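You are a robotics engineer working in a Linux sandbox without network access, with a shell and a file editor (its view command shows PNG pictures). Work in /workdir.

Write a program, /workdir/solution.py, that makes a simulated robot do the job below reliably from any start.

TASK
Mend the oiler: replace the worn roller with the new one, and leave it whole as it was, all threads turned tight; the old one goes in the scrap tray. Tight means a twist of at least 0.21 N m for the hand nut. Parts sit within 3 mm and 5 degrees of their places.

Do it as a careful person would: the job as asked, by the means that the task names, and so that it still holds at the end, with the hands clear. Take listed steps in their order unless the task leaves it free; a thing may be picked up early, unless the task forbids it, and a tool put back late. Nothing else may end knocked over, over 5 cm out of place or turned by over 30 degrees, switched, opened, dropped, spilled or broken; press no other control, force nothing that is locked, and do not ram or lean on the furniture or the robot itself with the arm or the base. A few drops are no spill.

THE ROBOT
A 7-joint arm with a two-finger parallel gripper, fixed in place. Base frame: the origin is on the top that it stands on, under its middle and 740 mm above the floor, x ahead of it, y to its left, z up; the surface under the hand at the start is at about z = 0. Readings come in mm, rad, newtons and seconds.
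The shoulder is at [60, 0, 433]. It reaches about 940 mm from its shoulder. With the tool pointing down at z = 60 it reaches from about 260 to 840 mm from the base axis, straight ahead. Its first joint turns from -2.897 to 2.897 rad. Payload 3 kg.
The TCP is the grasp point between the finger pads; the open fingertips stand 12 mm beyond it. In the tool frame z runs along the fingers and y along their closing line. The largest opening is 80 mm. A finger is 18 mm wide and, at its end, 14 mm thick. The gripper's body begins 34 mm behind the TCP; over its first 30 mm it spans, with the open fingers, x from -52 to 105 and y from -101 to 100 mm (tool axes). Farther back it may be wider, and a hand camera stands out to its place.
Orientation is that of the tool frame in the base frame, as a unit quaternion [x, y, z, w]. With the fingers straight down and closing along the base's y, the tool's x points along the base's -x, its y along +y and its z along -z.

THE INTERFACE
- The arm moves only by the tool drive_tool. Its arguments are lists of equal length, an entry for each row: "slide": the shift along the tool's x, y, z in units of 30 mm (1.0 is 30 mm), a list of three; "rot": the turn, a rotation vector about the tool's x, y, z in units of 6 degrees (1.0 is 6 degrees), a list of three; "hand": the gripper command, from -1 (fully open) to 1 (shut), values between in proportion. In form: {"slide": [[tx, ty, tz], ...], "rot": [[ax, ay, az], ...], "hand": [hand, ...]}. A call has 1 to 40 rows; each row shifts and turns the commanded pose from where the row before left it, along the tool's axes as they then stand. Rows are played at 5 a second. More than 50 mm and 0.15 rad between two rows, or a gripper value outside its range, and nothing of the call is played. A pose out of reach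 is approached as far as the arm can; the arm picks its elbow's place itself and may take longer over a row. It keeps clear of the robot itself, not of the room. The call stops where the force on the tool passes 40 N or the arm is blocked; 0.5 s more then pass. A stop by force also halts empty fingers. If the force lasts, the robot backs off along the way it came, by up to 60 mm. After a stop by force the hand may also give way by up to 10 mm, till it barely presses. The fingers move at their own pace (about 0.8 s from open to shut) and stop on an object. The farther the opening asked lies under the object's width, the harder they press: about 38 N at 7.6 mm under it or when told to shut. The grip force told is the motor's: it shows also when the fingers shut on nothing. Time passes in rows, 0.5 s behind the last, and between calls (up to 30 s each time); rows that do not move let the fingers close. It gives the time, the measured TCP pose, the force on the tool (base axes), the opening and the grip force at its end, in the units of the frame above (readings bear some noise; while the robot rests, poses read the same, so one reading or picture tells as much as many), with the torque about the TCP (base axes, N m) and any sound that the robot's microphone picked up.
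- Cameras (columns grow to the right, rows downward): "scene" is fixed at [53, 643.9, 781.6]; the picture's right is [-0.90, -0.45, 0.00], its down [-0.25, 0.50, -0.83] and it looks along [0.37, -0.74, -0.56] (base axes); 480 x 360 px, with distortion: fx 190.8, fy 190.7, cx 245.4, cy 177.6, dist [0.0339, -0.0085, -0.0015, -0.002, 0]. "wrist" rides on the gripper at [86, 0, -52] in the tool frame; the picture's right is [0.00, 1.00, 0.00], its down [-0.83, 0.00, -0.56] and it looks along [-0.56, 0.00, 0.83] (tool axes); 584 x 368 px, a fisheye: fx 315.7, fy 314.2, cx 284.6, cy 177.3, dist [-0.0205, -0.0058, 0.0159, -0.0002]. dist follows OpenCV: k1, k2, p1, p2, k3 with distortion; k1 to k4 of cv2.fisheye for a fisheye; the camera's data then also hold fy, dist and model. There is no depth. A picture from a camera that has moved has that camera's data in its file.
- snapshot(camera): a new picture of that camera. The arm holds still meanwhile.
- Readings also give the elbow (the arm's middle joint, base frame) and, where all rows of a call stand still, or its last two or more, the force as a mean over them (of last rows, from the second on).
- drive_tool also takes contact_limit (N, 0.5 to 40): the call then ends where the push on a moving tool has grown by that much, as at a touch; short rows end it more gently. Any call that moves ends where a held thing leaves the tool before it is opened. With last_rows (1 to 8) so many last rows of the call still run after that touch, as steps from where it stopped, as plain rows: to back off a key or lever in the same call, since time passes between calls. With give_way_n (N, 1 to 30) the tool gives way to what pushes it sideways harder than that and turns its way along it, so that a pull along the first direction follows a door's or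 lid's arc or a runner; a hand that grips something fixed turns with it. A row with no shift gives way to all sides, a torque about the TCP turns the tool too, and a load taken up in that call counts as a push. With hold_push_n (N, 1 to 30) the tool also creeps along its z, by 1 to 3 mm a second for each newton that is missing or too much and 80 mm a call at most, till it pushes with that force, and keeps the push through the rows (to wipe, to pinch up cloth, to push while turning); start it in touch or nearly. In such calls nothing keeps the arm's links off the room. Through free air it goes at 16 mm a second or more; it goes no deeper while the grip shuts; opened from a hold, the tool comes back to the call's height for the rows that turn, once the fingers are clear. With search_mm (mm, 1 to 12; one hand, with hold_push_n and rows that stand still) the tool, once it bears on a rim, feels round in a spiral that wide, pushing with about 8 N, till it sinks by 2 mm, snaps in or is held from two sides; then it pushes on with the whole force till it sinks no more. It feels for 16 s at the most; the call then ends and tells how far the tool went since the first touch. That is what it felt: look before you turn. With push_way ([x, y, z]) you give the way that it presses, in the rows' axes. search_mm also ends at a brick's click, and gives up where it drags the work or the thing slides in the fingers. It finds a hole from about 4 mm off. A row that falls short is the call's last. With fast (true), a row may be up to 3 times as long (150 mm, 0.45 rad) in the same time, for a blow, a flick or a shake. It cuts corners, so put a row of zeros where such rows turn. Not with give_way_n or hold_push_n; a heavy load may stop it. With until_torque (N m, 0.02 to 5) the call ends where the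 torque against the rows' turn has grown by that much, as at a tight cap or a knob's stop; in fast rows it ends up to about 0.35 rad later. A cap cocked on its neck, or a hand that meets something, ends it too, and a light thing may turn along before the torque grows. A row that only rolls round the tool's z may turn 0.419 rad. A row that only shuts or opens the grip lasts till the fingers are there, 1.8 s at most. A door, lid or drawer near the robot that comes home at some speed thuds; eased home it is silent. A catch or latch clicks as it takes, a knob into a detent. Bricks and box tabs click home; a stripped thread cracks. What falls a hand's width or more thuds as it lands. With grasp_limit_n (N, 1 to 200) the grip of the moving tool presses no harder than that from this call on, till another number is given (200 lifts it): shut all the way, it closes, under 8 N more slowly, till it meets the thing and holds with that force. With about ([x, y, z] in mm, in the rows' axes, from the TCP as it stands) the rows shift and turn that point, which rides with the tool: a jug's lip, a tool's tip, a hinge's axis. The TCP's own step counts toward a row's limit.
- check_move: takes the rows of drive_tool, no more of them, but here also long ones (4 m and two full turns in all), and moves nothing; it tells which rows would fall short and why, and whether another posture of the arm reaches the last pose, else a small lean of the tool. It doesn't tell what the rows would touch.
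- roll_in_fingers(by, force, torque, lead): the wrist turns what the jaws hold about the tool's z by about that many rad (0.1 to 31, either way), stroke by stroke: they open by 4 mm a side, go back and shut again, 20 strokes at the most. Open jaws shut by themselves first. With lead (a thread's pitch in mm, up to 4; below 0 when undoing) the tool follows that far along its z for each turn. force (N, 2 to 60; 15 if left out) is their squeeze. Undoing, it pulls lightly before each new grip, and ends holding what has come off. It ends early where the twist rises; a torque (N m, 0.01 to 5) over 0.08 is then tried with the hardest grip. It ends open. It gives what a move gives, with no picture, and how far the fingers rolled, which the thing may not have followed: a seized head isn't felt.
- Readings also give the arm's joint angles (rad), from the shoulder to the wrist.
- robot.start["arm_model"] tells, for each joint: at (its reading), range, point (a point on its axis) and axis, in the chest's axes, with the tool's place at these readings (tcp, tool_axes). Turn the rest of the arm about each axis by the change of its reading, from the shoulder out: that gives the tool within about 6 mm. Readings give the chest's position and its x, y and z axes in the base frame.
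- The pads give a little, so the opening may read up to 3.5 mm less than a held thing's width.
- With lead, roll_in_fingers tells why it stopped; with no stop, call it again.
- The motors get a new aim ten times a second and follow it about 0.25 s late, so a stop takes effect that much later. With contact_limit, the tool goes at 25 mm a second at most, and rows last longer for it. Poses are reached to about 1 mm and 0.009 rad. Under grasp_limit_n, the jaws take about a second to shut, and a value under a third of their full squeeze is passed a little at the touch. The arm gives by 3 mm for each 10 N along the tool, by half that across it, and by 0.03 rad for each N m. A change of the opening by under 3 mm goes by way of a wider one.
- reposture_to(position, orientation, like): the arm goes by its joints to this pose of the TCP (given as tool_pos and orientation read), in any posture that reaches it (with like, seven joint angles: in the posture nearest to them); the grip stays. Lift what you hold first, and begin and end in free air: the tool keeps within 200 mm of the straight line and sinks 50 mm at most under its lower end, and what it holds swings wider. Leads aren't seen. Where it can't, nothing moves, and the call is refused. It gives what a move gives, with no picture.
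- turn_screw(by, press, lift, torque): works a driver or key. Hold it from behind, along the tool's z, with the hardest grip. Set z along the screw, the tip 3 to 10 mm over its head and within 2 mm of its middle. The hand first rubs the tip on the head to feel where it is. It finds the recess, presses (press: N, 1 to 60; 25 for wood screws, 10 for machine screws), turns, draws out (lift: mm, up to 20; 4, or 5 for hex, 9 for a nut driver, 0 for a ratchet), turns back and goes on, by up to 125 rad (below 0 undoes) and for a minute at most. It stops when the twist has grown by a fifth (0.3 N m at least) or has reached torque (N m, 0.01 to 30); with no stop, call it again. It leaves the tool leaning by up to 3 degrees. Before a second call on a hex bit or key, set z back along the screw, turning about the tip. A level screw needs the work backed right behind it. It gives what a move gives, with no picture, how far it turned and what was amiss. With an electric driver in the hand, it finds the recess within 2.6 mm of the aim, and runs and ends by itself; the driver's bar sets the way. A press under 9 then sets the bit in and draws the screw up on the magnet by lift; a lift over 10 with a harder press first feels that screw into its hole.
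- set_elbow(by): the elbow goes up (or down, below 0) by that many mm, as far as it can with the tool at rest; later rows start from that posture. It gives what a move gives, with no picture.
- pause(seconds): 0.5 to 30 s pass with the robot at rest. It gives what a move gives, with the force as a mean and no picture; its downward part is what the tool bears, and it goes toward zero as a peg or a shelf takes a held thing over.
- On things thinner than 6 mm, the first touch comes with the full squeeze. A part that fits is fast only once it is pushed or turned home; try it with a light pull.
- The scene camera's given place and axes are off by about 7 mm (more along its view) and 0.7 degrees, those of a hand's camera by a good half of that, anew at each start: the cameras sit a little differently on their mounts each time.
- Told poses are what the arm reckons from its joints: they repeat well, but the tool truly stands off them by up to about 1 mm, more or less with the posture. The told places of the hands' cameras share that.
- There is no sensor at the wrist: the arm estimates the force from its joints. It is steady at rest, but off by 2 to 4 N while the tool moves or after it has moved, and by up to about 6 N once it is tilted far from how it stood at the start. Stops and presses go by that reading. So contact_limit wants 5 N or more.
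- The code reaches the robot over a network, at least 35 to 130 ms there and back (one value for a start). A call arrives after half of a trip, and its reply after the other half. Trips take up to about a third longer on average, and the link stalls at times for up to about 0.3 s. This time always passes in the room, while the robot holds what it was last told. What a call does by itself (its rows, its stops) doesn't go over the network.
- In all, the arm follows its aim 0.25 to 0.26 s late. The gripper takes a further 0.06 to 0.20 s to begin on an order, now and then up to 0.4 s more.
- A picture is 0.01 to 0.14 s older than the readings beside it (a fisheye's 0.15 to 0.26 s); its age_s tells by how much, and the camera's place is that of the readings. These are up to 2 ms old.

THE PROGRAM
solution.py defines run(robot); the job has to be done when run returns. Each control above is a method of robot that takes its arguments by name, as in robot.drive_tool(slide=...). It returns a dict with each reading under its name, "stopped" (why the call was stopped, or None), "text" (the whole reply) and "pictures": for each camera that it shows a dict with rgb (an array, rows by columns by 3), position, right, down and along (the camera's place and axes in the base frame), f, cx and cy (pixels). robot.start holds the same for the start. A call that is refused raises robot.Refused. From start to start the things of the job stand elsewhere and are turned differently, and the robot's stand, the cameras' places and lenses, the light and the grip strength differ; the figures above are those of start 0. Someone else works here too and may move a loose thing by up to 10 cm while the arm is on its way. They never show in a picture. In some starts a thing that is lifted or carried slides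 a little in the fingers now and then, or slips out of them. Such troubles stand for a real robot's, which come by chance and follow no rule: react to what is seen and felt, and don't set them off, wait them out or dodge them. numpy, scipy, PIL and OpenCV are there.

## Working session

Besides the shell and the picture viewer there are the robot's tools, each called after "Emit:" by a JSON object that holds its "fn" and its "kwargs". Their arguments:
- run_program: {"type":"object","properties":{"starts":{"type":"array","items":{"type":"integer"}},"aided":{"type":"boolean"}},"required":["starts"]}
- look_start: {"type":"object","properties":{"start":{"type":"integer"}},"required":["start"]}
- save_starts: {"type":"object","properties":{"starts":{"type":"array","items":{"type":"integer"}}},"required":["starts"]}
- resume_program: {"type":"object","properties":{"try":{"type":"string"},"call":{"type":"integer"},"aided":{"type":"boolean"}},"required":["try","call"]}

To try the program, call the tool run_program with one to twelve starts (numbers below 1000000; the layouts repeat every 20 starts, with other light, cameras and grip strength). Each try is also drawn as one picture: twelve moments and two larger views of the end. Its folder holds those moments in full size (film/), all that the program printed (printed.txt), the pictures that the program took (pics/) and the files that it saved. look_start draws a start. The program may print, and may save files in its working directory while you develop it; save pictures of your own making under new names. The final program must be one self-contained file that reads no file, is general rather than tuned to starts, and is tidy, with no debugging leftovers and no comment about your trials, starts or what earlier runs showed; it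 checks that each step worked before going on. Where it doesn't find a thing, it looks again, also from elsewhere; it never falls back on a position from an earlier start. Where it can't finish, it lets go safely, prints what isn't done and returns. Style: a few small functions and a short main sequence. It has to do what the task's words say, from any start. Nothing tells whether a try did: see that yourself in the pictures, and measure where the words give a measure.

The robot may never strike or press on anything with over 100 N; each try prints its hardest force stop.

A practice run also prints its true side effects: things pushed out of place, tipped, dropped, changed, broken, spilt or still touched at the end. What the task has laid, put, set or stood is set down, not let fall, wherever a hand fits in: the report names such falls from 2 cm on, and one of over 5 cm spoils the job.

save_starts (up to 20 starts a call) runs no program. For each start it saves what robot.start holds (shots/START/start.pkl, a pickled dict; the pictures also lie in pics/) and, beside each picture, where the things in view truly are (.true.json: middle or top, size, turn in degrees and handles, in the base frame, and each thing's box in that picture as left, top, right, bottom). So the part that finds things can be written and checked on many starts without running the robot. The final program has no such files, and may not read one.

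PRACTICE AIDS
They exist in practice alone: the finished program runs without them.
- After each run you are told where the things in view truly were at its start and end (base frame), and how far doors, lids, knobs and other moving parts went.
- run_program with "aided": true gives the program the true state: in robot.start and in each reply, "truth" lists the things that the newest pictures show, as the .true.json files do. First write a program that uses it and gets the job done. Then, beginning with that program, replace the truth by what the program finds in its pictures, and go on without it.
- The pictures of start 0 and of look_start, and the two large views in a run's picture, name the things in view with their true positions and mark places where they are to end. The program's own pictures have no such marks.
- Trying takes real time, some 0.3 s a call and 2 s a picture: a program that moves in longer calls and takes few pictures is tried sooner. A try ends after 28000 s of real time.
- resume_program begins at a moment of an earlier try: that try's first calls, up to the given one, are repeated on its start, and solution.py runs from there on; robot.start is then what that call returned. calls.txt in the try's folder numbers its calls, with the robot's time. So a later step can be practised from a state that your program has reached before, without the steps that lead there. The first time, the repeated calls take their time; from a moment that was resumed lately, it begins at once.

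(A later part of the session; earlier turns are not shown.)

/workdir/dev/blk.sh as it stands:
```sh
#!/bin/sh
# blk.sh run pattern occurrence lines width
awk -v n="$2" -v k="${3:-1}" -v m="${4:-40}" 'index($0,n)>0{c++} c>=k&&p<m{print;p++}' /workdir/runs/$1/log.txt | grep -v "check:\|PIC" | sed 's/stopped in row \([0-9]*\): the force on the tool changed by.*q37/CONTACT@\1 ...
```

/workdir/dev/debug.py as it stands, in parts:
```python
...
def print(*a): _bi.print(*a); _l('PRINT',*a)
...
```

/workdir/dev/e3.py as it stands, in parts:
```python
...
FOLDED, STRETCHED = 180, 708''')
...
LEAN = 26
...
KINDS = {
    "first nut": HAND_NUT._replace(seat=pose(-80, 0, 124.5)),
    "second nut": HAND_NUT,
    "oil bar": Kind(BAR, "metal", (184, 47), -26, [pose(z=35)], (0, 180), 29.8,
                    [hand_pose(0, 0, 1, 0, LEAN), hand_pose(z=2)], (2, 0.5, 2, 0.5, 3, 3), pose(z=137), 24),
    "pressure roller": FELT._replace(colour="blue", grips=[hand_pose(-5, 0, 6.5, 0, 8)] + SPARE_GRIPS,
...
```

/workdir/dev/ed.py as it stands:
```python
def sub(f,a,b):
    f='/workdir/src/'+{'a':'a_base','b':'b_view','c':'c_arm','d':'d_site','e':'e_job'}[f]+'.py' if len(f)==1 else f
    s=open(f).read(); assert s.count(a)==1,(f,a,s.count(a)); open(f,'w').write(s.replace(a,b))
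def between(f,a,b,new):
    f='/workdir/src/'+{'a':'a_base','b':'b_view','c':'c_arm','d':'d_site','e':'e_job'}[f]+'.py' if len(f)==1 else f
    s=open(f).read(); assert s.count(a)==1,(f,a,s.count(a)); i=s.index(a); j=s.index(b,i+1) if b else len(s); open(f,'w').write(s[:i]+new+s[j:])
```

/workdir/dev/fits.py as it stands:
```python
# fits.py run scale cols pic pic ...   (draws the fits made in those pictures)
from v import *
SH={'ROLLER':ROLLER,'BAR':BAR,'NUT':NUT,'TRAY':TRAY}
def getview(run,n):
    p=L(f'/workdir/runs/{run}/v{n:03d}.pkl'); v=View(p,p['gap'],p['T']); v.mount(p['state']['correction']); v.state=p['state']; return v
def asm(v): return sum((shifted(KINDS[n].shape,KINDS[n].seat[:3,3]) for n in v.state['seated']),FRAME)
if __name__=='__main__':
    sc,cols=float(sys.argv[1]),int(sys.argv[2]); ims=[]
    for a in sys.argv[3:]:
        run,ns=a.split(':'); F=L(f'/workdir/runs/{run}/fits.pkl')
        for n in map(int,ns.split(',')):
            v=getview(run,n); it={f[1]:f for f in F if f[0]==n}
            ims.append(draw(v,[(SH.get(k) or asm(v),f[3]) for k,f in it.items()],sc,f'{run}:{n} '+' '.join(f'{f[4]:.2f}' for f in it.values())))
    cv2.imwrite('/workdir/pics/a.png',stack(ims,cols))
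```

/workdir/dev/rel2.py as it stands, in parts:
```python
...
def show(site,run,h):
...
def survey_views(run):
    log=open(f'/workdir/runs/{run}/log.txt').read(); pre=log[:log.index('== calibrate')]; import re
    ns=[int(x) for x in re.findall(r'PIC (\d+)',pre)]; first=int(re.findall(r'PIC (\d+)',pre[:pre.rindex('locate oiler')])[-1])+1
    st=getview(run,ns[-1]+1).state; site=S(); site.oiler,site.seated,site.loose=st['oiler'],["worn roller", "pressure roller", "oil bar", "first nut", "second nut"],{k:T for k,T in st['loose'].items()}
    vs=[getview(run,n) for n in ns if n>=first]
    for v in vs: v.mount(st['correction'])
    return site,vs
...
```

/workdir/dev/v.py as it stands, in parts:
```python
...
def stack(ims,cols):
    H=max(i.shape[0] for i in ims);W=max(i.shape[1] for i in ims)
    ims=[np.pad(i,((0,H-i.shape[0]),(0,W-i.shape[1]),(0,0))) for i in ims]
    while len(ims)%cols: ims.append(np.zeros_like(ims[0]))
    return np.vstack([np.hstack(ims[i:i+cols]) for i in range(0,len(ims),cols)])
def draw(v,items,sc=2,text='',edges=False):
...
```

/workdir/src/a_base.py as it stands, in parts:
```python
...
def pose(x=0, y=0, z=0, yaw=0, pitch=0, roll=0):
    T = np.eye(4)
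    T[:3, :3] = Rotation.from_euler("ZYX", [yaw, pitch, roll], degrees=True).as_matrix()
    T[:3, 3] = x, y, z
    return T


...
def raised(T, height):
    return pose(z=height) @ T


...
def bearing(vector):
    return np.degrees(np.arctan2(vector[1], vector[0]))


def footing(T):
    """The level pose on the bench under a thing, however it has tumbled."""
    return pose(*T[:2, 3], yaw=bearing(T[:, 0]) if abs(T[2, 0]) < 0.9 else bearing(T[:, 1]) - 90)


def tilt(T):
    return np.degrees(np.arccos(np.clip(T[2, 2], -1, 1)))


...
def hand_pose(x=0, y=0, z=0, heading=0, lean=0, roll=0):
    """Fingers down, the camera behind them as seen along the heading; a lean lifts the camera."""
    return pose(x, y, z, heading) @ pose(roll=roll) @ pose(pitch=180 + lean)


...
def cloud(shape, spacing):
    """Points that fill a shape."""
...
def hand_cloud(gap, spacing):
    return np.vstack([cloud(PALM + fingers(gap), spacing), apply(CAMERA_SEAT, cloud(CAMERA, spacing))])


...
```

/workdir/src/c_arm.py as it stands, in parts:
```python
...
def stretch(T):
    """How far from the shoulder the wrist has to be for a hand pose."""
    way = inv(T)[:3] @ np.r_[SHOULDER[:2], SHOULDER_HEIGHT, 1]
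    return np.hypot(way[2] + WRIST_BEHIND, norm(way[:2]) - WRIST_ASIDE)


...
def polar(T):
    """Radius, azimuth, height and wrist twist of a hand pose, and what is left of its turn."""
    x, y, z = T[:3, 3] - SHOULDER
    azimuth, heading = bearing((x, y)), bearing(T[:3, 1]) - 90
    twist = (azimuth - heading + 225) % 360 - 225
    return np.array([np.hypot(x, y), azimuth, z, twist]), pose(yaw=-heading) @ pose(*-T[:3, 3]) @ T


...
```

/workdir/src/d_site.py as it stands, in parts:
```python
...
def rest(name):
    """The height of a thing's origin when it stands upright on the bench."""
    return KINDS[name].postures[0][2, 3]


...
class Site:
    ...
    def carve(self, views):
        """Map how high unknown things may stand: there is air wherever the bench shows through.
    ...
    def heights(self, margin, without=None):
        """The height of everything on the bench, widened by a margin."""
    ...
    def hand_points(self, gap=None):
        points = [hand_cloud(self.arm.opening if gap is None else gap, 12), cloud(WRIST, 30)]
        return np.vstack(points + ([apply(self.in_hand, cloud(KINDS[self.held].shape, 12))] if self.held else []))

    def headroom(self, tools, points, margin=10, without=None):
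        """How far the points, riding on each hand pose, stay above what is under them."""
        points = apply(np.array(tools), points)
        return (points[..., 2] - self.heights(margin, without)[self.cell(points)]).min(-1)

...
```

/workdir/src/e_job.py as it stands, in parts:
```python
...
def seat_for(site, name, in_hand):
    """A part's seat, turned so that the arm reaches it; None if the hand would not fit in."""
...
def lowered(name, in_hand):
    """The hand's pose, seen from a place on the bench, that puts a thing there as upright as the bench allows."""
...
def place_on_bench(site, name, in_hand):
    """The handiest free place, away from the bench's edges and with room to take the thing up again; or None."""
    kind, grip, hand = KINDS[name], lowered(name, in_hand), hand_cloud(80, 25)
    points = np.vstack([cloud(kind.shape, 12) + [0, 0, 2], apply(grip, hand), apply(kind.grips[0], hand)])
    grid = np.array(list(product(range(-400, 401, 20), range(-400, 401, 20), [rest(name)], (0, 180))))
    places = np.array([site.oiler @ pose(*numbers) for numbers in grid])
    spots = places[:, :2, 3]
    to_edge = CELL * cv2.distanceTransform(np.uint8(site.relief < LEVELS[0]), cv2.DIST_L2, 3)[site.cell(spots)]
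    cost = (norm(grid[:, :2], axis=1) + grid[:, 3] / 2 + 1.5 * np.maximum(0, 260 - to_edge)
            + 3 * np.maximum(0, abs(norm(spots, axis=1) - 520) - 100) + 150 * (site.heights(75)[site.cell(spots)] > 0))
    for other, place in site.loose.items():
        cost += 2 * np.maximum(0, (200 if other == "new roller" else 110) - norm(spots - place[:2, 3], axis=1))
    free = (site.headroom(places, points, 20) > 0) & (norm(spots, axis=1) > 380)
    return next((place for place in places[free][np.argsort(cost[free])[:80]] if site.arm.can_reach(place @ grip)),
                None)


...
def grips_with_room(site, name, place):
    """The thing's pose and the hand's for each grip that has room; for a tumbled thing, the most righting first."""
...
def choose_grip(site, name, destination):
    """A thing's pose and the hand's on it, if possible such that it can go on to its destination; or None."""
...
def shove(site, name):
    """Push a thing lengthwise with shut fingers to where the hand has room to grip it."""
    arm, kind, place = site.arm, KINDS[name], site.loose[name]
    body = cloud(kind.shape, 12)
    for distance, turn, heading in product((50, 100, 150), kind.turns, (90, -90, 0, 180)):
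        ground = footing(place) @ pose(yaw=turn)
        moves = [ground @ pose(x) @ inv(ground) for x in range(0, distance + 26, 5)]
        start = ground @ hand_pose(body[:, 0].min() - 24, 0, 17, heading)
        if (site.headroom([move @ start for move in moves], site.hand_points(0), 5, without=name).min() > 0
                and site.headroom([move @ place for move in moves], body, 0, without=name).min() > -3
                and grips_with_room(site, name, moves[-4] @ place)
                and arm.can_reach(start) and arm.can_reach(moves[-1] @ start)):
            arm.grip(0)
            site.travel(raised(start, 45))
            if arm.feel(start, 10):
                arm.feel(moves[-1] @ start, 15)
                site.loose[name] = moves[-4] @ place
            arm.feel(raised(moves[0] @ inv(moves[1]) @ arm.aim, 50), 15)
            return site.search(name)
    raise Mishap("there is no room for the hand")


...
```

```bash
cd /workdir/dev && cat > t15.py <<'EOF'
from rel2 import *
def P(T): return np.r_[T[:3,3],Rotation.from_matrix(T[:3,:3]).as_euler('ZYX',degrees=True)]
def H(T): return np.r_[T[:3,3],Rotation.from_matrix(T[:3,:3]*[-1,1,-1]).as_euler("ZXY",degrees=True)]
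for name in ('first nut','oil bar','pressure roller','new roller'):
    k=KINDS[name]
    for g in k.grips[:3]:
        ih=inv(g); t=lowered(name,ih); print(name,'grip',H(g),'lowered',H(t),'thing',P(t@ih))
class A:
    opening=80
    def can_reach(s,g): return -205<polar(g)[0][3]<115 and FOLDED+3<stretch(g)<STRETCHED-3
def mk(run):
    site,vs=survey_views(run); site.carve(vs); site.held=None; site.arm=A(); return site
site=mk('016_start7')
print('--- tumbles')
for name,post in (('first nut',KINDS['first nut'].postures[1]),('first nut',KINDS['first nut'].postures[2]),('first nut',KINDS['first nut'].postures[3]),('pressure roller',pose(z=19.7,roll=72)),('pressure roller',pose(z=19.7,roll=-89))):
    site.seated=[n for n in site.seated if n!=name]
    T=pose(464,3,0,40)@post
    for i in range(7):
        site.loose[name]=T; t=time.time()
        c=choose_grip(site,name,seat_for)
        if c is None: print('none'); break
        ih=inv(c[1])@c[0]; low=lowered(name,ih); T2=raised(footing(T),rest(name))@low@ih
        print(name,'tilt',round(tilt(T)),'grip',H(inv(footing(T))@c[1]),'seat',seat_for(site,name,ih) is not None,'low',H(low),'-> tilt',round(tilt(T2)),round(time.time()-t,1))
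        if tilt(T)<15: break
        tl=tilt(T2)
        if name=='first nut': T=footing(T2)@(KINDS[name].postures[0] if tl<40 else KINDS[name].postures[1] if tl>140 else pose(z=13.2)@pose(yaw=bearing(inv(footing(T2))[:3,:3]@T2[:3,2]))@pose(pitch=90))
        else: T=footing(T2)@(KINDS[name].postures[0] if tl<30 else pose(z=19.7,roll=69))
    site.loose.pop(name)
for run in ('016_start17','016_start0','016_start18','016_start2','016_start6','016_start10','016_start11','016_start12','016_start15','016_start16','016_start19'):
    site=mk(run); t=time.time(); o=grips_with_room(site,'new roller',site.loose['new roller']); c=choose_grip(site,'new roller',seat_for)
    print(run,P(inv(site.oiler)@site.loose['new roller']),len(o),None if c is None else (H(inv(c[0])@c[1]),seat_for(site,'new roller',inv(c[1])@c[0]) is not None),round(time.time()-t,1))
EOF
python3 t15.py
```

```text
first nut grip [ 0.   0.   5.5 -0.   0.  -0. ] lowered [ 0.   0.   5.5 -0.   0.  -0. ] thing [0. 0. 0. 0. 0. 0.]
first nut grip [  0.    0.    5.5  -0.    0.  -25. ] lowered [ -0.    0.    5.5  -0.    0.  -25. ] thing [0. 0. 0. 0. 0. 0.]
first nut grip [ 0.   0.   5.5 -0.   0.  44. ] lowered [-0.   0.   5.5 -0.   0.  44. ] thing [0. 0. 0. 0. 0. 0.]
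oil bar grip [ 0.  0.  1. -0.  0. 26.] lowered [-0.  0.  1. -0.  0. 26.] thing [0. 0. 0. 0. 0. 0.]
oil bar grip [ 0.  0.  2. -0.  0. -0.] lowered [ 0.  0.  2. -0.  0. -0.] thing [0. 0. 0. 0. 0. 0.]
pressure roller grip [-5.   0.   6.5 -0.   0.   8. ] lowered [-5.   0.   6.5 -0.   0.   8. ] thing [0. 0. 0. 0. 0. 0.]
pressure roller grip [ 2.63  0.    5.39 -0.    0.   26.  ] lowered [ 2.63  0.    5.39 -0.    0.   26.  ] thing [0. 0. 0. 0. 0. 0.]
pressure roller grip [-19.37   0.     5.39  -0.     0.    26.  ] lowered [-19.37   0.     5.39  -0.     0.    26.  ] thing [-0.  0.  0.  0.  0.  0.]
new roller grip [-34.    0.    6.5  -0.    0.   26. ] lowered [-34.    0.    6.5  -0.    0.   26. ] thing [-0.  0.  0.  0.  0.  0.]
new roller grip [ 2.63  0.    5.39 -0.    0.   26.  ] lowered [ 2.63  0.    5.39 -0.    0.   26.  ] thing [0. 0. 0. 0. 0. 0.]
new roller grip [-19.37   0.     5.39  -0.     0.    26.  ] lowered [-19.37   0.     5.39  -0.     0.    26.  ] thing [-0.  0.  0.  0.  0.  0.]
--- tumbles
first nut tilt 180 grip [  0.   0.  16.   0.   0. -25.] seat False low [-11.02   0.     2.93 180.     0.    50.1 ] -> tilt 105 0.1
first nut tilt 90 grip [-0.  0. 16. -0.  0. -0.] seat False low [ -1.08  -0.     2.58  -0.     0.   -22.73] -> tilt 67 0.1
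first nut tilt 90 grip [-0.  0. 16. -0.  0. -0.] seat False low [ -1.08  -0.     2.58  -0.     0.   -22.73] -> tilt 67 0.1
first nut tilt 90 grip [-0.  0. 16. -0.  0. -0.] seat False low [ -1.08  -0.     2.58  -0.     0.   -22.73] -> tilt 67 0.2
first nut tilt 90 grip [-0.  0. 16. -0.  0. -0.] seat False low [ -1.08  -0.     2.58  -0.     0.   -22.73] -> tilt 67 0.1
first nut tilt 90 grip [-0.  0. 16. -0.  0. -0.] seat False low [ -1.08  -0.     2.58  -0.     0.   -22.73] -> tilt 67 0.1
first nut tilt 90 grip [-0.  0. 16. -0.  0. -0.] seat False low [ -1.08  -0.     2.58  -0.     0.   -22.73] -> tilt 67 0.1
first nut tilt 90 grip [ 0.  0. 16.  0.  0. -0.] seat False low [ -1.08   0.     2.58  -0.     0.   -22.73] -> tilt 67 0.2
first nut tilt 90 grip [ 0.  0. 16.  0.  0. -0.] seat False low [ -1.08  -0.     2.58  -0.     0.   -22.73] -> tilt 67 0.2
first nut tilt 90 grip [ 0.  0. 16.  0.  0. -0.] seat False low [ -1.08  -0.     2.58  -0.     0.   -22.73] -> tilt 67 0.2
first nut tilt 90 grip [ 0.  0. 16.  0.  0. -0.] seat False low [ -1.08  -0.     2.58  -0.     0.   -22.73] -> tilt 67 0.1
first nut tilt 90 grip [ 0. -0. 16. -0.  0. -0.] seat False low [ -1.08   0.     2.58  -0.     0.   -22.73] -> tilt 67 0.1
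first nut tilt 90 grip [ 0. -0. 16. -0.  0. -0.] seat False low [ -1.08   0.     2.58  -0.     0.   -22.73] -> tilt 67 0.1
first nut tilt 90 grip [ 0. -0. 16. -0.  0. -0.] seat False low [ -1.08   0.     2.58  -0.     0.   -22.73] -> tilt 67 0.1
first nut tilt 90 grip [ 0.  0. 16.  0.  0. -0.] seat False low [ -1.08  -0.     2.58  -0.     0.   -22.73] -> tilt 67 0.1
first nut tilt 90 grip [ 0.  0. 16.  0.  0. -0.] seat False low [ -1.08  -0.     2.58  -0.     0.   -22.73] -> tilt 67 0.1
first nut tilt 90 grip [ 0.  0. 16.  0.  0. -0.] seat False low [ -1.08  -0.     2.58  -0.     0.   -22.73] -> tilt 67 0.2
first nut tilt 90 grip [ 0.  0. 16.  0.  0. -0.] seat False low [ -1.08  -0.     2.58  -0.     0.   -22.73] -> tilt 67 0.1
first nut tilt 90 grip [ 0.  0. 16.  0.  0. -0.] seat False low [ -1.08  -0.     2.58  -0.     0.   -22.73] -> tilt 67 0.2
first nut tilt 90 grip [ 0.  0. 16.  0.  0. -0.] seat False low [ -1.08  -0.     2.58  -0.     0.   -22.73] -> tilt 67 0.2
first nut tilt 90 grip [ 0.  0. 16.  0.  0. -0.] seat False low [ -1.08  -0.     2.58  -0.     0.   -22.73] -> tilt 67 0.2
pressure roller tilt 72 grip [ 0.   -3.16 28.83  0.   22.   -0.  ] seat False low [  0.     5.43   7.99  -0.   -31.31  -0.  ] -> tilt 19 1.0
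pressure roller tilt 0 grip [-5.   0.  27.5 -0.   0.   8. ] seat True low [-5.   0.   6.5 -0.   0.   8. ] -> tilt 0 0.1
pressure roller tilt 89 grip [ -0.     3.16  28.83   0.   -22.    -0.  ] seat False low [-0.   -5.41  8.01 -0.   31.13 -0.  ] -> tilt 36 1.2
pressure roller tilt 69 grip [ 0.   -3.16 28.83 -0.   22.   -0.  ] seat False low [ -0.     5.43   7.99  -0.   -31.33  -0.  ] -> tilt 16 1.0
pressure roller tilt 0 grip [-5.   0.  27.5 -0.   0.   8. ] seat True low [-5.   0.   6.5 -0.   0.   8. ] -> tilt 0 0.1
016_start17 [-82.2  127.96  20.88  -0.62  -0.07   0.12] 0 None 0.2
016_start0 [-54.99 128.46  20.96  22.81  -0.11  -0.03] 0 None 0.2
016_start18 [-203.28  -89.88   20.95  113.57   -0.03    0.09] 143 (array([-33.99,   0.01,   6.91,  -0.  ,  -0.08,  26.05]), True) 0.2
016_start2 [  19.45 -156.54   20.52   12.24   -0.06    0.1 ] 0 None 0.2
016_start6 [-216.58   42.25   20.91   50.28   -0.04    0.21] 132 (array([-33.99,   0.03,   6.9 ,   0.  ,  -0.22,  26.04]), True) 0.2
016_start10 [308.31 -96.77  21.29  29.99  -0.13  -0.12] 182 (array([-38.75,  -0.01,   6.05,  -0.  ,   0.13,  12.05]), False) 0.3
016_start11 [ 290.79 -148.07   20.73   18.82   -0.06   -0.07] 178 (array([-34.  ,  -0.01,   6.86,   0.  ,   0.09,  26.03]), True) 0.2
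016_start12 [-73.95 114.34  21.47 -12.25  -0.18   0.19] 14 (array([24.61, -0.01,  5.53,  0.  ,  0.15, 25.81]), False) 0.2
016_start15 [-23.38 146.97  21.75 140.8    0.06  -0.02] 22 (array([-19.36,   0.  ,   5.64,   0.  ,  -0.04,  26.05]), False) 0.3
016_start16 [-112.59 -148.96   20.44  -36.01    0.03   -0.14] 132 (array([-34.  ,  -0.01,   6.34,  -0.  ,   0.1 ,  25.96]), True) 0.2
016_start19 [-300.07  211.35   20.85   70.5    -0.01    0.08] 90 (array([-34.  ,   0.01,   6.58,   0.  ,  -0.09,  25.99]), True) 0.2<string>:71: UserWarning: Gimbal lock detected. Setting third angle to zero since it is not possible to uniquely determine all angles.
```

```bash
cd /workdir/dev && cat > t15.py <<'EOF'
from rel2 import *
def P(T): return np.r_[T[:3,3],Rotation.from_matrix(T[:3,:3]).as_euler('ZYX',degrees=True)]
def H(T): return np.r_[T[:3,3],Rotation.from_matrix(T[:3,:3]*[-1,1,-1]).as_euler("ZXY",degrees=True)]
class A:
    opening=80
    def can_reach(s,g): return -205<polar(g)[0][3]<115 and FOLDED+3<stretch(g)<STRETCHED-3
def mk(run):
    site,vs=survey_views(run); site.carve(vs); site.held=None; site.arm=A(); return site
if __name__=='__main__':
  for run in ('016_start7','016_start18','016_start12'):
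    site=mk(run)
    print('--- tumbles',run)
    for name,post in (('first nut',KINDS['first nut'].postures[1]),('first nut',KINDS['first nut'].postures[3]),('pressure roller',pose(z=19.7,roll=-89))):
        site.seated=[n for n in site.seated if n!=name]
        T=site.oiler@pose(80,-130,0,40)@post
        for i in range(7):
            site.loose[name]=T; t=time.time()
            c=choose_grip(site,name,seat_for)
            if c is None: print('none'); break
            site.loose.pop(name)
            ih=inv(c[1])@c[0]; low=lowered(name,ih); pl=place_on_bench(site,name,ih); T2=pl@low@ih
            print(name,'at',P(inv(site.oiler)@T)[:2],'tilt',round(tilt(T)),'grip',H(inv(footing(T))@c[1])[3:],'seat',seat_for(site,name,ih) is not None,'low',H(low)[3:],'-> tilt',round(tilt(T2)),round(time.time()-t,1))
            if tilt(T)<15: break
            tl=tilt(T2)
            if name=='first nut': T=footing(T2)@(KINDS[name].postures[0] if tl<40 else KINDS[name].postures[1] if tl>115 else pose(z=13.2)@pose(yaw=bearing(inv(footing(T2))[:3,:3]@T2[:3,2]))@pose(pitch=90))
            else: T=footing(T2)@(KINDS[name].postures[0] if tl<30 else pose(z=19.7,roll=69))
        site.loose.pop(name,None)
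  for run in ('016_start17','016_start0','016_start18','016_start2','016_start6','016_start10','016_start11','016_start12','016_start15','016_start16','016_start19'):
    site=mk(run); site.seated=[]; t=time.time(); o=grips_with_room(site,'new roller',site.loose['new roller']); c=choose_grip(site,'new roller',seat_for)
    print(run,P(inv(site.oiler)@site.loose['new roller']),len(o),None if c is None else (H(inv(c[0])@c[1]),seat_for(site,'new roller',inv(c[1])@c[0]) is not None),round(time.time()-t,1))
EOF
python3 t15.py 2>&1 | grep -v Gimbal
```

```text
--- tumbles 016_start7
first nut at [  80. -130.] tilt 180 grip [ -0.   0. -25.] seat False low [180.     0.01  50.11] -> tilt 105 0.5
first nut at [  -0. -160.] tilt 90 grip [-0.  0. 44.] seat False low [ -0.     0.   -12.55] -> tilt 33 0.3
first nut at [  -0. -160.] tilt 0 grip [-0.  0. -0.] seat True low [-0.  0. -0.] -> tilt 0 0.3
first nut at [  80. -130.] tilt 90 grip [ 0.  0. -0.] seat False low [ -0.02  -0.   -22.72] -> tilt 67 0.3
first nut at [  -0. -160.] tilt 90 grip [-0.  0. 44.] seat False low [ -0.     0.   -12.55] -> tilt 33 0.3
first nut at [  -0. -160.] tilt 0 grip [-0.  0. -0.] seat True low [-0.  0. -0.] -> tilt 0 0.2
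Traceback (most recent call last):
  File "/workdir/dev/t15.py", line 21, in <module>
    ih=inv(c[1])@c[0]; low=lowered(name,ih); pl=place_on_bench(site,name,ih); T2=pl@low@ih
                                                                                 ~~^~~~
ValueError: matmul: Input operand 0 does not have enough dimensions (has 0, gufunc core with signature (n?,k),(k,m?)->(n?,m?) requires 1)
```

```bash
cd /workdir/dev && python3 - <<'EOF'
from ed import *
sub('e',"kind, grip, hand = KINDS[name], lowered(name, in_hand), hand_cloud(80, 25)","kind, grip, hand = KINDS[name], lowered(name, in_hand), hand_cloud(KINDS[name].width + 20, 25)")
EOF
python3 t15.py 2>&1 | grep -v Gimbal
```

```text
--- tumbles 016_start7
first nut at [  80. -130.] tilt 180 grip [ -0.   0. -25.] seat False low [180.     0.01  50.11] -> tilt 105 0.6
first nut at [  -0. -160.] tilt 90 grip [-0.  0. 44.] seat False low [ -0.     0.   -12.55] -> tilt 33 0.5
first nut at [  -0. -160.] tilt 0 grip [-0.  0. -0.] seat True low [-0.  0. -0.] -> tilt 0 0.4
first nut at [  80. -130.] tilt 90 grip [ 0.  0. -0.] seat False low [ -0.02  -0.   -22.72] -> tilt 67 0.5
first nut at [  -0. -160.] tilt 90 grip [-0.  0. 44.] seat False low [ -0.     0.   -12.55] -> tilt 33 0.5
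first nut at [  -0. -160.] tilt 0 grip [-0.  0. -0.] seat True low [-0.  0. -0.] -> tilt 0 0.3
pressure roller at [  80. -130.] tilt 89 grip [  0. -22. -10.] seat False low [ 0.02 29.76 -4.44] -> tilt 37 1.3
pressure roller at [ -20.19 -158.  ] tilt 69 grip [ 0. 22. -0.] seat False low [  0.   -31.33  -0.  ] -> tilt 16 1.7
pressure roller at [ -60. -160.] tilt 0 grip [-0.  0.  8.] seat True low [-0.  0.  8.] -> tilt 0 0.5
--- tumbles 016_start18
first nut at [  80. -130.] tilt 180 grip [ -0.   0. -25.] seat False low [180.     0.01  50.11] -> tilt 105 0.6
first nut at [  20. -160.] tilt 90 grip [-0.  0. 44.] seat False low [ -0.     0.   -12.55] -> tilt 33 0.5
first nut at [  20. -160.] tilt 0 grip [ 0.  0. -0.] seat True low [-0.  0. -0.] -> tilt 0 0.3
first nut at [  80. -130.] tilt 90 grip [-0.  0. -0.] seat False low [ -0.01  -0.   -26.36] -> tilt 64 0.4
first nut at [  20. -160.] tilt 90 grip [ 0.  0. 44.] seat False low [ -0.     0.   -12.55] -> tilt 33 0.6
first nut at [  20. -160.] tilt 0 grip [ 0.  0. -0.] seat True low [-0.  0. -0.] -> tilt 0 0.4
pressure roller at [  80. -130.] tilt 89 grip [  0. -12.  -0.] seat False low [ 0.02 30.33  0.  ] -> tilt 47 1.3
pressure roller at [ -20. -160.] tilt 69 grip [ 0. 22. -0.] seat False low [  0.   -31.33  -0.  ] -> tilt 16 1.5
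pressure roller at [ -40. -200.] tilt 0 grip [0. 0. 8.] seat True low [0. 0. 8.] -> tilt 0 0.5
--- tumbles 016_start12
first nut at [  80. -130.] tilt 180 grip [ -0.   0. -25.] seat False low [180.    -0.01  50.09] -> tilt 105 0.5
first nut at [-240.  -80.] tilt 90 grip [180.   0. -25.] seat False low [ 0.    0.   17.07] -> tilt 48 0.6
first nut at [-200.  -40.] tilt 90 grip [180.   0. -25.] seat False low [ 0.    0.   17.07] -> tilt 48 0.4
first nut at [-200.  -40.] tilt 90 grip [-180.    0.  -25.] seat False low [ 0.    0.   17.07] -> tilt 48 0.4
first nut at [-200.  -40.] tilt 90 grip [180.   0. -25.] seat False low [ 0.    0.   17.07] -> tilt 48 0.5
first nut at [-200.  -40.] tilt 90 grip [-180.    0.  -25.] seat False low [ 0.    0.   17.07] -> tilt 48 0.4
first nut at [-200.  -40.] tilt 90 grip [180.   0. -25.] seat False low [ 0.    0.   17.07] -> tilt 48 0.3
first nut at [  80. -130.] tilt 90 grip [ 0.  0. -0.] seat False low [  0.02  -0.   -26.37] -> tilt 64 0.4
first nut at [-200.  -40.] tilt 90 grip [-0.  0. -0.] seat False low [ -0.     0.   -22.73] -> tilt 67 0.4
first nut at [-200.  -40.] tilt 90 grip [ 0.  0. -0.] seat False low [ -0.     0.   -22.73] -> tilt 67 0.4
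first nut at [-200.  -40.] tilt 90 grip [-0.  0. -0.] seat False low [ -0.     0.   -22.73] -> tilt 67 0.5
first nut at [-200.  -40.] tilt 90 grip [-0.  0. -0.] seat False low [ -0.     0.   -22.73] -> tilt 67 0.4
first nut at [-200.  -40.] tilt 90 grip [-0.  0. -0.] seat False low [ -0.     0.   -22.73] -> tilt 67 0.4
first nut at [-200.  -40.] tilt 90 grip [-0.  0. -0.] seat False low [ -0.     0.   -22.73] -> tilt 67 0.4
pressure roller at [  80. -130.] tilt 89 grip [180.  22.  12.] seat False low [ -0.02 -29.79   5.33] -> tilt 37 1.3
pressure roller at [-219.72  -62.41] tilt 69 grip [-0. 22. -0.] seat False low [ -0.   -31.33  -0.  ] -> tilt 16 1.4
pressure roller at [-200.  -80.] tilt 0 grip [0. 0. 8.] seat True low [0. 0. 8.] -> tilt 0 0.4
016_start17 [-82.2  127.96  20.88  -0.62  -0.07   0.12] 0 None 0.2
016_start0 [-54.99 128.46  20.96  22.81  -0.11  -0.03] 0 None 0.1
016_start18 [-203.28  -89.88   20.95  113.57   -0.03    0.09] 156 (array([-33.99,   0.01,   6.91,  -0.  ,  -0.08,  26.05]), True) 0.2
016_start2 [  19.45 -156.54   20.52   12.24   -0.06    0.1 ] 7 (array([  1.76,   3.1 ,   7.95,  -0.  , -22.04,  12.  ]), False) 0.2
016_start6 [-216.58   42.25   20.91   50.28   -0.04    0.21] 135 (array([-33.99,   0.03,   6.9 ,   0.  ,  -0.22,  26.04]), True) 0.2
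016_start10 [308.31 -96.77  21.29  29.99  -0.13  -0.12] 182 (array([-38.75,  -0.01,   6.05,  -0.  ,   0.13,  12.05]), False) 0.4
016_start11 [ 290.79 -148.07   20.73   18.82   -0.06   -0.07] 178 (array([-34.  ,  -0.01,   6.86,   0.  ,   0.09,  26.03]), True) 0.2
016_start12 [-73.95 114.34  21.47 -12.25  -0.18   0.19] 16 (array([24.61, -0.01,  5.53,  0.  ,  0.15, 25.81]), False) 0.2
016_start15 [-23.38 146.97  21.75 140.8    0.06  -0.02] 33 (array([ 2.64,  0.  ,  5.62,  0.  , -0.04, 26.05]), False) 0.2
016_start16 [-112.59 -148.96   20.44  -36.01    0.03   -0.14] 140 (array([-34.  ,  -0.01,   6.34,  -0.  ,   0.1 ,  25.96]), True) 0.2
016_start19 [-300.07  211.35   20.85   70.5    -0.01    0.08] 90 (array([-34.  ,   0.01,   6.58,   0.  ,  -0.09,  25.99]), True) 0.2
```

```bash
cd /workdir && for s in 0 2 17 12; do echo "--- $s"; grep -n "== \|PIC\|MISHAP\|INHAND new" runs/016_start$s/log.txt | awk '/persist .*new roller/{p=1} p' | head -24 | cut -c1-150 | tr '\n' ';' | sed 's/  */ /g'; echo; done; diff <(sed -n '/^def grips_with_room/,/^def /p;/^def choose_grip/,/^def /p' src_016/e_job.py) /dev/null | head -40
```

```text
--- 0
211:== persist ['new roller'] real 409;212:== take ['new roller'] real 409;214: PIC 19;216: PIC 20;218: PIC 21;220: PIC 22;222: PIC 23;224: PIC 24;226: PIC 25;227:!! MISHAP in take : there is no room for the hand;229:== recover ['new roller'] real 438;233: PIC 26;237:== take ['new roller'] real 450;240: PIC 27;246: PIC 28;248: INHAND new roller [-34.79 0.26 -0.68 -18.8 15.45 2.41] oil [-55.89 130.54 67.91 22.26 -0.09 -0.94] truth [([509.0, -48.0, 66.0],;249:== park [] real 466;251: PIC 29;253: INHAND new roller [-35.13 0.05 -2.33 -18.66 15.48 2.72] oil [-260.32 359.63 74.48 0.63 0.09 0.13] truth [([527.0, 258.0, ;258:== take ['new roller'] real 481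;261: PIC 30;267: PIC 31;269: INHAND new roller [-35.46 0.11 1.19 -0.14 15.9 -0.11] oil [-260.25 360.22 65.79 -0.31 0.03 -0.04] truth [([527.0, 259.0, ;270:== park [] real 499;
--- 2
211:== persist ['new roller'] real 409;212:== take ['new roller'] real 409;215: PIC 19;221: PIC 20;232: INHAND new roller [-60.86 0.75 15.71 16.38 35.74 -6.22] oil [ 19.63 -155.65 66.61 10.8 -0.04 -0.59] truth [([651.0, 153.0, ;233:== park [] real 428;236: PIC 21;247: INHAND new roller [-59.67 0.19 16.59 18.09 34.04 -7.32] oil [-399.11 -320.87 77.09 -0.44 -1.64 2.01] truth [([471.0, -260.0,;252:== take ['new roller'] real 452;255: PIC 22;261: PIC 23;263: INHAND new roller [ 0.25 0.36 0.28 -0.26 -0.68 -0.16] oil [-401.04 -320.27 65.16 0.81 -0.56 -0.02] truth [([470.0, -260.0, 66.0];264:== enter [] real 466;265:== line_up [] real 466;268: PIC 24;270: INHAND new roller [ 0.16 0.09 -1.43 0.08 0.36 -0.51] oil [ -0.18 -0.6 134.98 -0.06 0.98 0.51] truth [([527.0, 249.0, 136.0], 45.0;272:== hang_in [] real 479;278: PIC 25;280: INHAND new roller [ 0.07 -0.18 0.48 -0.31 -0.57 -0.32] oil [ 0.35 0.38 113.55 0.06 -0.74 -0.46] truth [([527.0, 251.0, 113.0], 45.0;285:== is_seated ['new roller'] real 495;286:== off_seat ['new roller'] real 495;288: PIC 26;292:== persist ['pressure roller'] real 500;293:== take ['pressure roller'] real 500;
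--- 17
211:== persist ['new roller'] real 407;212:== take ['new roller'] real 407;214: PIC 19;216: PIC 20;218: PIC 21;220: PIC 22;225: PIC 23;227: PIC 24;229: PIC 25;230:!! MISHAP in take : there is no room for the hand;232:== recover ['new roller'] real 441;236: PIC 26;238:== take ['new roller'] real 448;240: PIC 27;242: PIC 28;244: PIC 29;246: PIC 30;251: PIC 31;253: PIC 32;255: PIC 33;256:!! MISHAP in take : there is no room for the hand;258:== recover ['new roller'] real 480;262: PIC 34;264:== take ['new roller'] real 488;
--- 12
207:== persist ['new roller'] real 421;208:== take ['new roller'] real 421;211: PIC 19;219:!! MISHAP in take : it did not come free;221:== recover ['new roller'] real 440;225: PIC 20;227:== take ['new roller'] real 448;230: PIC 21;236: PIC 22;238: INHAND new roller [-62.87 -0.05 2.35 0.38 -1.08 -0.15] oil [-76.84 115.67 67.46 168.71 -1.34 0.36] truth [([399.0, 271.0, 66.0],;239:== park [] real 466;241: PIC 23;243: INHAND new roller [-62.06 0.45 1.9 0.53 -1.12 -0.05] oil [-319.49 -159.33 75.72 0.09 -0.19 0.28] truth [([421.0, -96.0, ;248:== take ['new roller'] real 483;251: PIC 24;257: PIC 25;259: INHAND new roller [ 0.3 0.24 -0.59 0.04 -0.65 0.01] oil [-321.5 -160.03 66.43 0. -0.41 0.21] truth [([421.0, -97.0, 67.0],;260:== enter [] real 497;261:== line_up [] real 497;263: PIC 26;265: INHAND new roller [-0.04 0.52 -0.73 0.29 -0.47 0.32] oil [ -0.21 -0.31 136.63 0.23 0.01 -0.09] truth [([534.0, 243.0, 137.0], 45.0;267:== hang_in [] real 505;273: PIC 27;275: INHAND new roller [ 0.36 0.74 0.99 2.1 -2.05 -0.05] oil [ 0.03 0.78 113.48 -0.38 -1.29 1.54] truth [([534.0, 244.0, 112.0], 45.0;
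1,18d0
< def choose_grip(site, name, destination):
<     """A thing's pose and a grip on it; if there is one, such that it can go on to its destination."""
<     kind, seated = KINDS[name], name in site.seated
<     place = site.seat(name) if seated else site.loose[name]
<     hand, second_best = np.vstack([site.hand_points(kind.width + 24), cloud(fingers(kind.width), 8)]), None
<     for grip, turn in product(kind.grips[:1] if seated else kind.grips, kind.turns):
<         goal = place @ pose(yaw=turn) @ grip
<         if (seated or site.headroom(goal, hand, 5, without=place) > 0) and site.arm.can_reach(goal):
<             if seated or destination(site, name, inv(grip)) is not None:
<                 return place @ pose(yaw=turn), grip
<             second_best = second_best or (place @ pose(yaw=turn), grip)
<     if second_best is None:
<         site.carve([site.look_at(place[:3, 3], 400, turn, (-5, 10, LEAN)) for turn in range(170, -110, -45)])
<         raise Mishap("there is no room for the hand")
<     return second_best
< 
< 
< def confirm(site, name, place):
```

```bash
cd /workdir/dev && ./blk.sh 016_start12 "persist ['new roller']" 1 32 && cat > t16.py <<'EOF'
from t15 import *
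ims=[]
for run in ('016_start0','016_start17'):
    site=mk(run); site.seated=[]
    vs=[getview(run,n) for n in range(19,26)]; site.loose=vs[0].state['loose']; site.carve(vs)
    o=grips_with_room(site,'new roller',site.loose['new roller']); c=choose_grip(site,'new roller',seat_for)
    print(run,len(o),None if c is None else H(inv(c[0])@c[1]))
    ims.append(show(site,run,site.heights(0)))
    class B(A):
        aim=np.eye(4)
        def grip(s,o): print('grip',o)
        def feel(s,g,l): print('feel',H(inv(site.oiler)@g)); s.aim=g; return True
    site.arm=B(); site.travel=lambda g:print('travel',H(inv(site.oiler)@g)); site.search=lambda n:print('search',P(inv(site.oiler)@site.loose[n]))
    t=time.time()
    try: shove(site,'new roller')
    except Mishap as e: print(e)
    print(time.time()-t)
    ims.append(draw(vs[3],[],1))
cv2.imwrite('/workdir/pics/a.png',stack(ims,2))
EOF
python3 t16.py
```

```text
== persist ['new roller'] real 421
== take ['new roller'] real 421
 320.1 #186 drive n14 [375.7, 256.1, 97.6] F [-0.2, -1.3, 1.3] Tz 0.05 gap 57.5 0.1  
 321.0 #187 drive n1 [375.7, 256.2, 97.5] F [-0.3, -1.5, 1.3] Tz 0.02 gap 63.7 0.0  
 locate ROLLER [ 399.9 272.59 19.91 -147.08 0.19 -0.05] moved [ 0.99 -0.67 -1.03 0.1 -0. 0.02] q 0.9
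 322.6 #189 drive n2 [375.6, 256.1, 92.4] F [0.9, -1.6, 2.4] Tz 0.21 gap 63.7 0.0  
 326.4 #190 drive n16 10 [375.1, 256.2, 27.1] F [-0.2, -0.2, 2.4] Tz 0.16 gap 63.7 0.0  
 328.0 #191 drive n1 [375.0, 256.3, 27.1] F [0.4, 0.3, 1.4] Tz 0.17 gap 39.6 39.8  
 330.1 #192 drive n12 20 [374.3, 256.3, 60.6] F [-0.1, -2.2, 1.0] Tz 0.09 gap 0.0 29.2 stopped in row 8: the held thing left the tool; the commanded pose is now the measured one  
 331.3 #193 drive n1 [374.3, 256.3, 60.7] F [-0.2, -2.4, 0.6] Tz 0.11 gap 58.0 0.0  
 334.2 #194 drive n12 15 [374.5, 256.6, 104.9] F [-0.1, -1.6, -0.8] Tz 0.13 gap 58.0 0.2  
!! MISHAP in take : it did not come free
PRINT The new roller: it did not come free.
== recover ['new roller'] real 440
 335.2 #195 drive n1 [374.5, 256.6, 104.8] F [-0.1, -1.7, -0.6] Tz 0.11 gap 72.9 0.1  
 339.3 #196 drive n18 25 [374.7, 255.8, 175.7] F [0.1, -2.0, -2.0] Tz 0.19 gap 72.9 0.1  
 345.0 #198 drive n25 [412.7, 285.5, 172.5] F [-1.0, 1.0, 1.6] Tz 0.15 gap 72.9 0.1  
 locate ROLLER [399.04 272.79 20.17 33.87 -0.09 -0.04] moved [-2.77 0.22 -0.83 -0.04 -0.09 -0.14] q 0.82
== take ['new roller'] real 448
 352.3 #208 drive n26 [374.0, 255.9, 95.7] F [0.5, -1.4, 0.4] Tz 0.13 gap 72.9 0.1  
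 353.3 #209 drive n1 [373.9, 256.0, 95.6] F [0.7, -1.3, 0.4] Tz 0.13 gap 63.9 0.2  
 locate ROLLER [ 398.74 272.31 19.76 -146.17 -0.11 -0.15] moved [ 0.52 0.23 -0.41 -0.19 -0.2 -0.04] q 0.9
 354.7 #211 drive n2 [374.1, 256.0, 90.8] F [0.7, -1.9, 1.0] Tz 0.12 gap 63.9 0.0  
 358.4 #212 drive n16 10 [374.2, 255.6, 26.4] F [-0.3, -1.8, 2.5] Tz -0.04 gap 63.9 0.1  
 360.1 #213 drive n1 [374.0, 255.4, 26.4] F [0.7, -0.9, 0.8] Tz 0.11 gap 39.6 40.0  
 363.1 #214 drive n12 20 [374.2, 255.3, 71.2] F [0.3, -1.5, -5.7] Tz 0.1 gap 39.6 39.9  
 locate ROLLER [ 398.09 271.47 66.92 -146.15 -1.33 0.4 ] moved [ 0.8 0.08 2.2 0.43 -0.85 0.05] q 0.84
 INHAND new roller [-62.87 -0.05 2.35 0.38 -1.08 -0.15] oil [-76.84 115.67 67.46 168.71 -1.34 0.36] truth [([399.0, 271.0, 66.0], -146.0, 0)]
016_start0 11 [ 0.02 -1.52  7.02 -0.03 12.    0.13]
there is no room for the hand
0.5071876049041748
016_start17 3 [43.22 -1.36  6.55 -0.01 11.87 26.04]
there is no room for the hand
0.35541772842407227
```

View /workdir/pics/a.png

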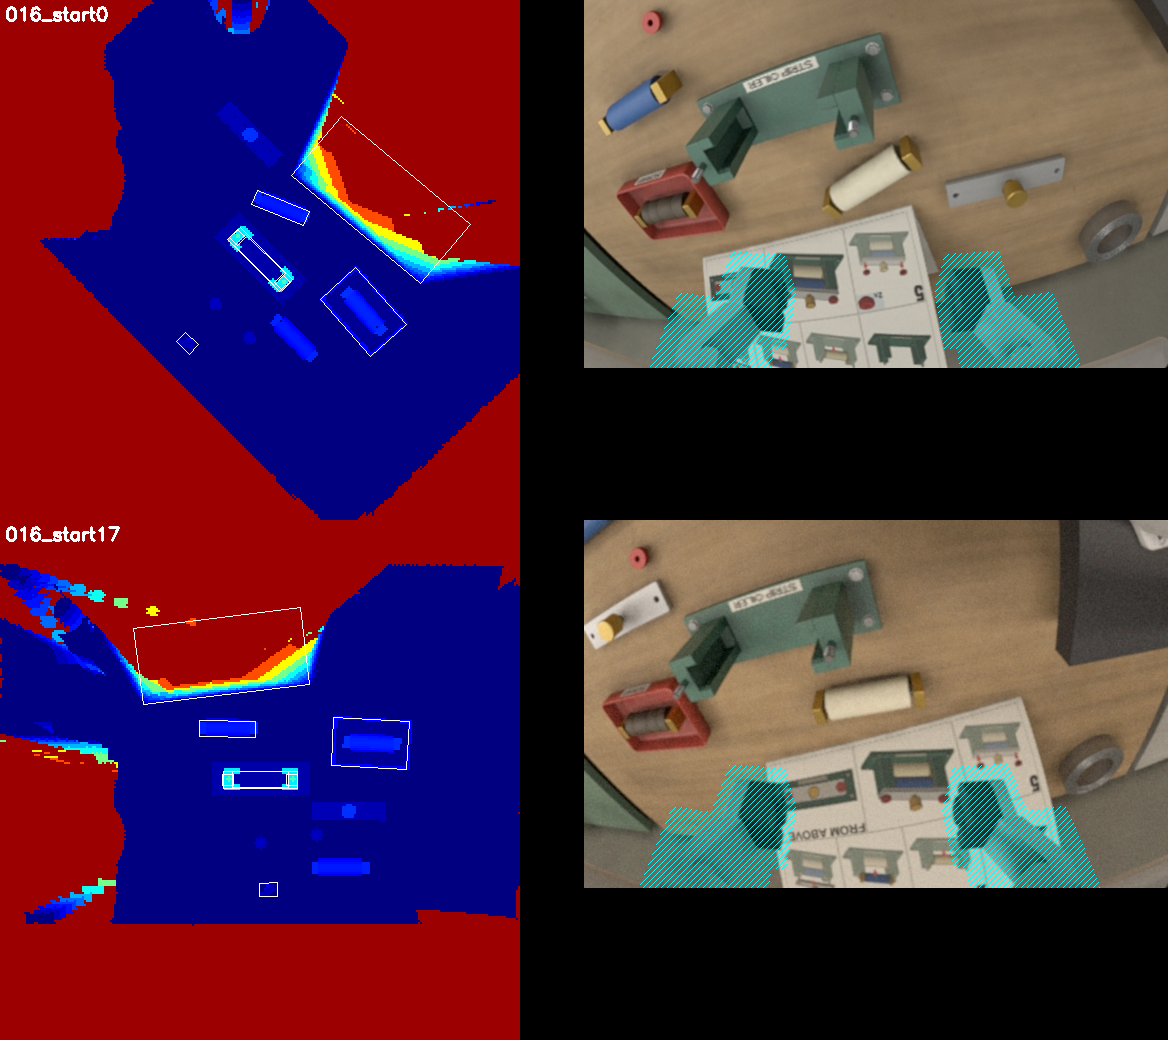

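```bash
cd /workdir/dev && python3 - <<'EOF'
from ed import *
sub('e',"for distance, turn, heading in product((50, 100, 150), kind.turns, (90, -90, 0, 180)):","for distance, turn, lean, heading in product((50, 100, 150), kind.turns, (0, LEAN), (90, -90, 0, 180)):")
sub('e',"hand_pose(body[:, 0].min() - 24, 0, 17, heading)","hand_pose(body[:, 0].min() - 24, 0, 19, heading, lean)")
EOF
python3 t16.py
```

```text
016_start0 11 [ 0.02 -1.52  7.02 -0.03 12.    0.13]
there is no room for the hand
0.7511928081512451
016_start17 3 [43.22 -1.36  6.55 -0.01 11.87 26.04]
there is no room for the hand
0.8822839260101318
```

```bash
cd /workdir/dev && cat > t17.py <<'EOF'
from t15 import *
for run in ('016_start0','016_start17'):
    site=mk(run); site.seated=[]; name='new roller'
    vs=[getview(run,n) for n in range(19,26)]; site.loose=vs[0].state['loose']; site.carve(vs)
    arm, kind, place = site.arm, KINDS[name], site.loose[name]
    body = cloud(kind.shape, 12)
    for distance, turn, lean, heading in product((50,100), kind.turns, (0, LEAN), (90, -90, 0, 180)):
        ground = footing(place) @ pose(yaw=turn)
        moves = [ground @ pose(x) @ inv(ground) for x in range(0, distance + 26, 5)]
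        start = ground @ hand_pose(body[:, 0].min() - 24, 0, 19, heading,lean)
        print(run,distance,turn,lean,heading,round(site.headroom([move @ start for move in moves], site.hand_points(0), 5, without=name).min()),round(site.headroom([move @ place for move in moves], body, 0, without=name).min()),len(grips_with_room(site, name, moves[-4] @ place)),arm.can_reach(start),arm.can_reach(moves[-1] @ start))
EOF
python3 t17.py | paste - - 
```

```text
016_start0 50 0 0 90 -70 9 5 True True	016_start0 50 0 0 -90 -9 9 5 True True
016_start0 50 0 0 0 -76 9 5 True True	016_start0 50 0 0 180 -76 9 5 True True
016_start0 50 0 26 90 -44 9 5 True True	016_start0 50 0 26 -90 -53 9 5 True True
016_start0 50 0 26 0 -84 9 5 True True	016_start0 50 0 26 180 -89 9 5 True True
016_start0 50 180 0 90 -209 9 3 True True	016_start0 50 180 0 -90 -44 9 3 True True
016_start0 50 180 0 0 -214 9 3 True True	016_start0 50 180 0 180 -214 9 3 True True
016_start0 50 180 26 90 -133 9 3 True True	016_start0 50 180 26 -90 -194 9 3 True True
016_start0 50 180 26 0 -179 9 3 True True	016_start0 50 180 26 180 -243 9 3 True True
016_start0 100 0 0 90 -70 9 0 True True	016_start0 100 0 0 -90 -109 9 0 True True
016_start0 100 0 0 0 -90 9 0 True True	016_start0 100 0 0 180 -90 9 0 True True
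016_start0 100 0 26 90 -144 9 0 True True	016_start0 100 0 26 -90 -53 9 0 True True
016_start0 100 0 26 0 -163 9 0 True True	016_start0 100 0 26 180 -89 9 0 True True
016_start0 100 180 0 90 -209 9 54 True True	016_start0 100 180 0 -90 -45 9 54 True True
016_start0 100 180 0 0 -214 9 54 True True	016_start0 100 180 0 180 -214 9 54 True True
016_start0 100 180 26 90 -133 9 54 True True	016_start0 100 180 26 -90 -194 9 54 True True
016_start0 100 180 26 0 -179 9 54 True True	016_start0 100 180 26 180 -243 9 54 True True
016_start17 50 0 0 90 -47 9 12 True True	016_start17 50 0 0 -90 -224 9 12 False False
016_start17 50 0 0 0 -214 9 12 True True	016_start17 50 0 0 180 -214 9 12 True True
016_start17 50 0 26 90 -198 9 12 True True	016_start17 50 0 26 -90 -19 9 12 False False
016_start17 50 0 26 0 -193 9 12 True True	016_start17 50 0 26 180 -243 9 12 True True
016_start17 50 180 0 90 -209 9 14 False False	016_start17 50 180 0 -90 -47 9 14 True True
016_start17 50 180 0 0 -130 9 14 True True	016_start17 50 180 0 180 -130 9 14 True True
016_start17 50 180 26 90 -19 9 14 False False	016_start17 50 180 26 -90 -147 9 14 True True
016_start17 50 180 26 0 -143 9 14 True True	016_start17 50 180 26 180 -98 9 14 True True
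016_start17 100 0 0 90 -47 9 16 True True	016_start17 100 0 0 -90 -224 9 16 False False
016_start17 100 0 0 0 -214 9 16 True True	016_start17 100 0 0 180 -214 9 16 True True
016_start17 100 0 26 90 -198 9 16 True True	016_start17 100 0 26 -90 -19 9 16 False False
016_start17 100 0 26 0 -193 9 16 True True	016_start17 100 0 26 180 -243 9 16 True True
016_start17 100 180 0 90 -217 9 11 False False	016_start17 100 180 0 -90 -47 9 11 True True
016_start17 100 180 0 0 -164 9 11 True True	016_start17 100 180 0 180 -164 9 11 True True
016_start17 100 180 26 90 -19 9 11 False False	016_start17 100 180 26 -90 -172 9 11 True True
016_start17 100 180 26 0 -193 9 11 True True	016_start17 100 180 26 180 -138 9 11 True True
```

```bash
cd /workdir/dev && cat > t17.py <<'EOF'
from t15 import *
for run in ('016_start0','016_start17'):
    site=mk(run); site.seated=[]; name='new roller'
    vs=[getview(run,n) for n in range(19,26)]; site.loose=vs[0].state['loose']; site.carve(vs)
    arm, kind = site.arm, KINDS[name]
    body = cloud(kind.shape, 12); hand=site.hand_points(0); hand=hand[::3]
    Hh=site.heights(5,name); site.heights=lambda *a:Hh
    out={}
    for u in range(-180,181,45):
      row=''
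      for v in (70,90,110,130,150,170,190):
        for yaw in (0,30,-30):
            place=site.oiler@pose(u,v,21,yaw); site.loose[name]=place
            if site.headroom(place,body)<-3: row+='.'; continue
            if any(arm.can_reach(o[1]) for o in grips_with_room(site,name,place)): row+='g'; continue
            ok=False
            for distance, turn, lean, heading in product((50,100,150), kind.turns, (0, 12,-10, LEAN), (90, -90, 0, 180)):
                ground = footing(place) @ pose(yaw=turn)
                moves = [ground @ pose(x) @ inv(ground) for x in range(0, distance + 26, 25)]
                start = ground @ hand_pose(body[:, 0].min() - 24, 0, 40, heading,lean)
                if site.headroom([move @ start for move in moves], hand).min()>0 and arm.can_reach(start) and site.headroom([move @ place for move in moves], body).min()>-3 and grips_with_room(site, name, moves[-2] @ place): ok=True; break
            row+='s' if ok else 'X'
        row+=' '
      print(run,u,row)
EOF
time python3 t17.py
```

```text
016_start0 -180 gg. gg. ggg gg. g.. ... ... 
016_start0 -135 gg. gg. ggg gg. gg. ... ... 
016_start0 -90 g.. gg. ggg ggg gg. ... ... 
016_start0 -45 g.. g.. ggg ggX sgg X.. ... 
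016_start0 0 g.. g.. ggg ggg Xgg X.. ... 
016_start0 45 g.. g.. ggg ggg XXg XX. ... 
016_start0 90 g.. g.g ggg ggg XgX XX. X.. 
016_start0 135 ... ... ... ... ... .g. X.. 
016_start0 180 ... ... ... ... ... ... X.. 
016_start17 -180 gg. ggg ggg ggg Xg. X.. ... 
016_start17 -135 gg. gg. ggg ggg XXg X.. ... 
016_start17 -90 g.. gg. ggg gsg XXg X.. ... 
016_start17 -45 g.. g.. ggg ggg ggg XX. ... 
016_start17 0 g.. g.. ggg ggg Xgg XX. X.. 
016_start17 45 g.. g.. ggg ggg ssg Xsg X.. 
016_start17 90 g.. g.g ggg ggg ggg ggg gs. 
016_start17 135 ... ... ... ... ... .g. gs. 
016_start17 180 ... ... ... ... ... ... gg. 
real	0m31.034s
user	0m29.321s
sys	0m1.545s
```

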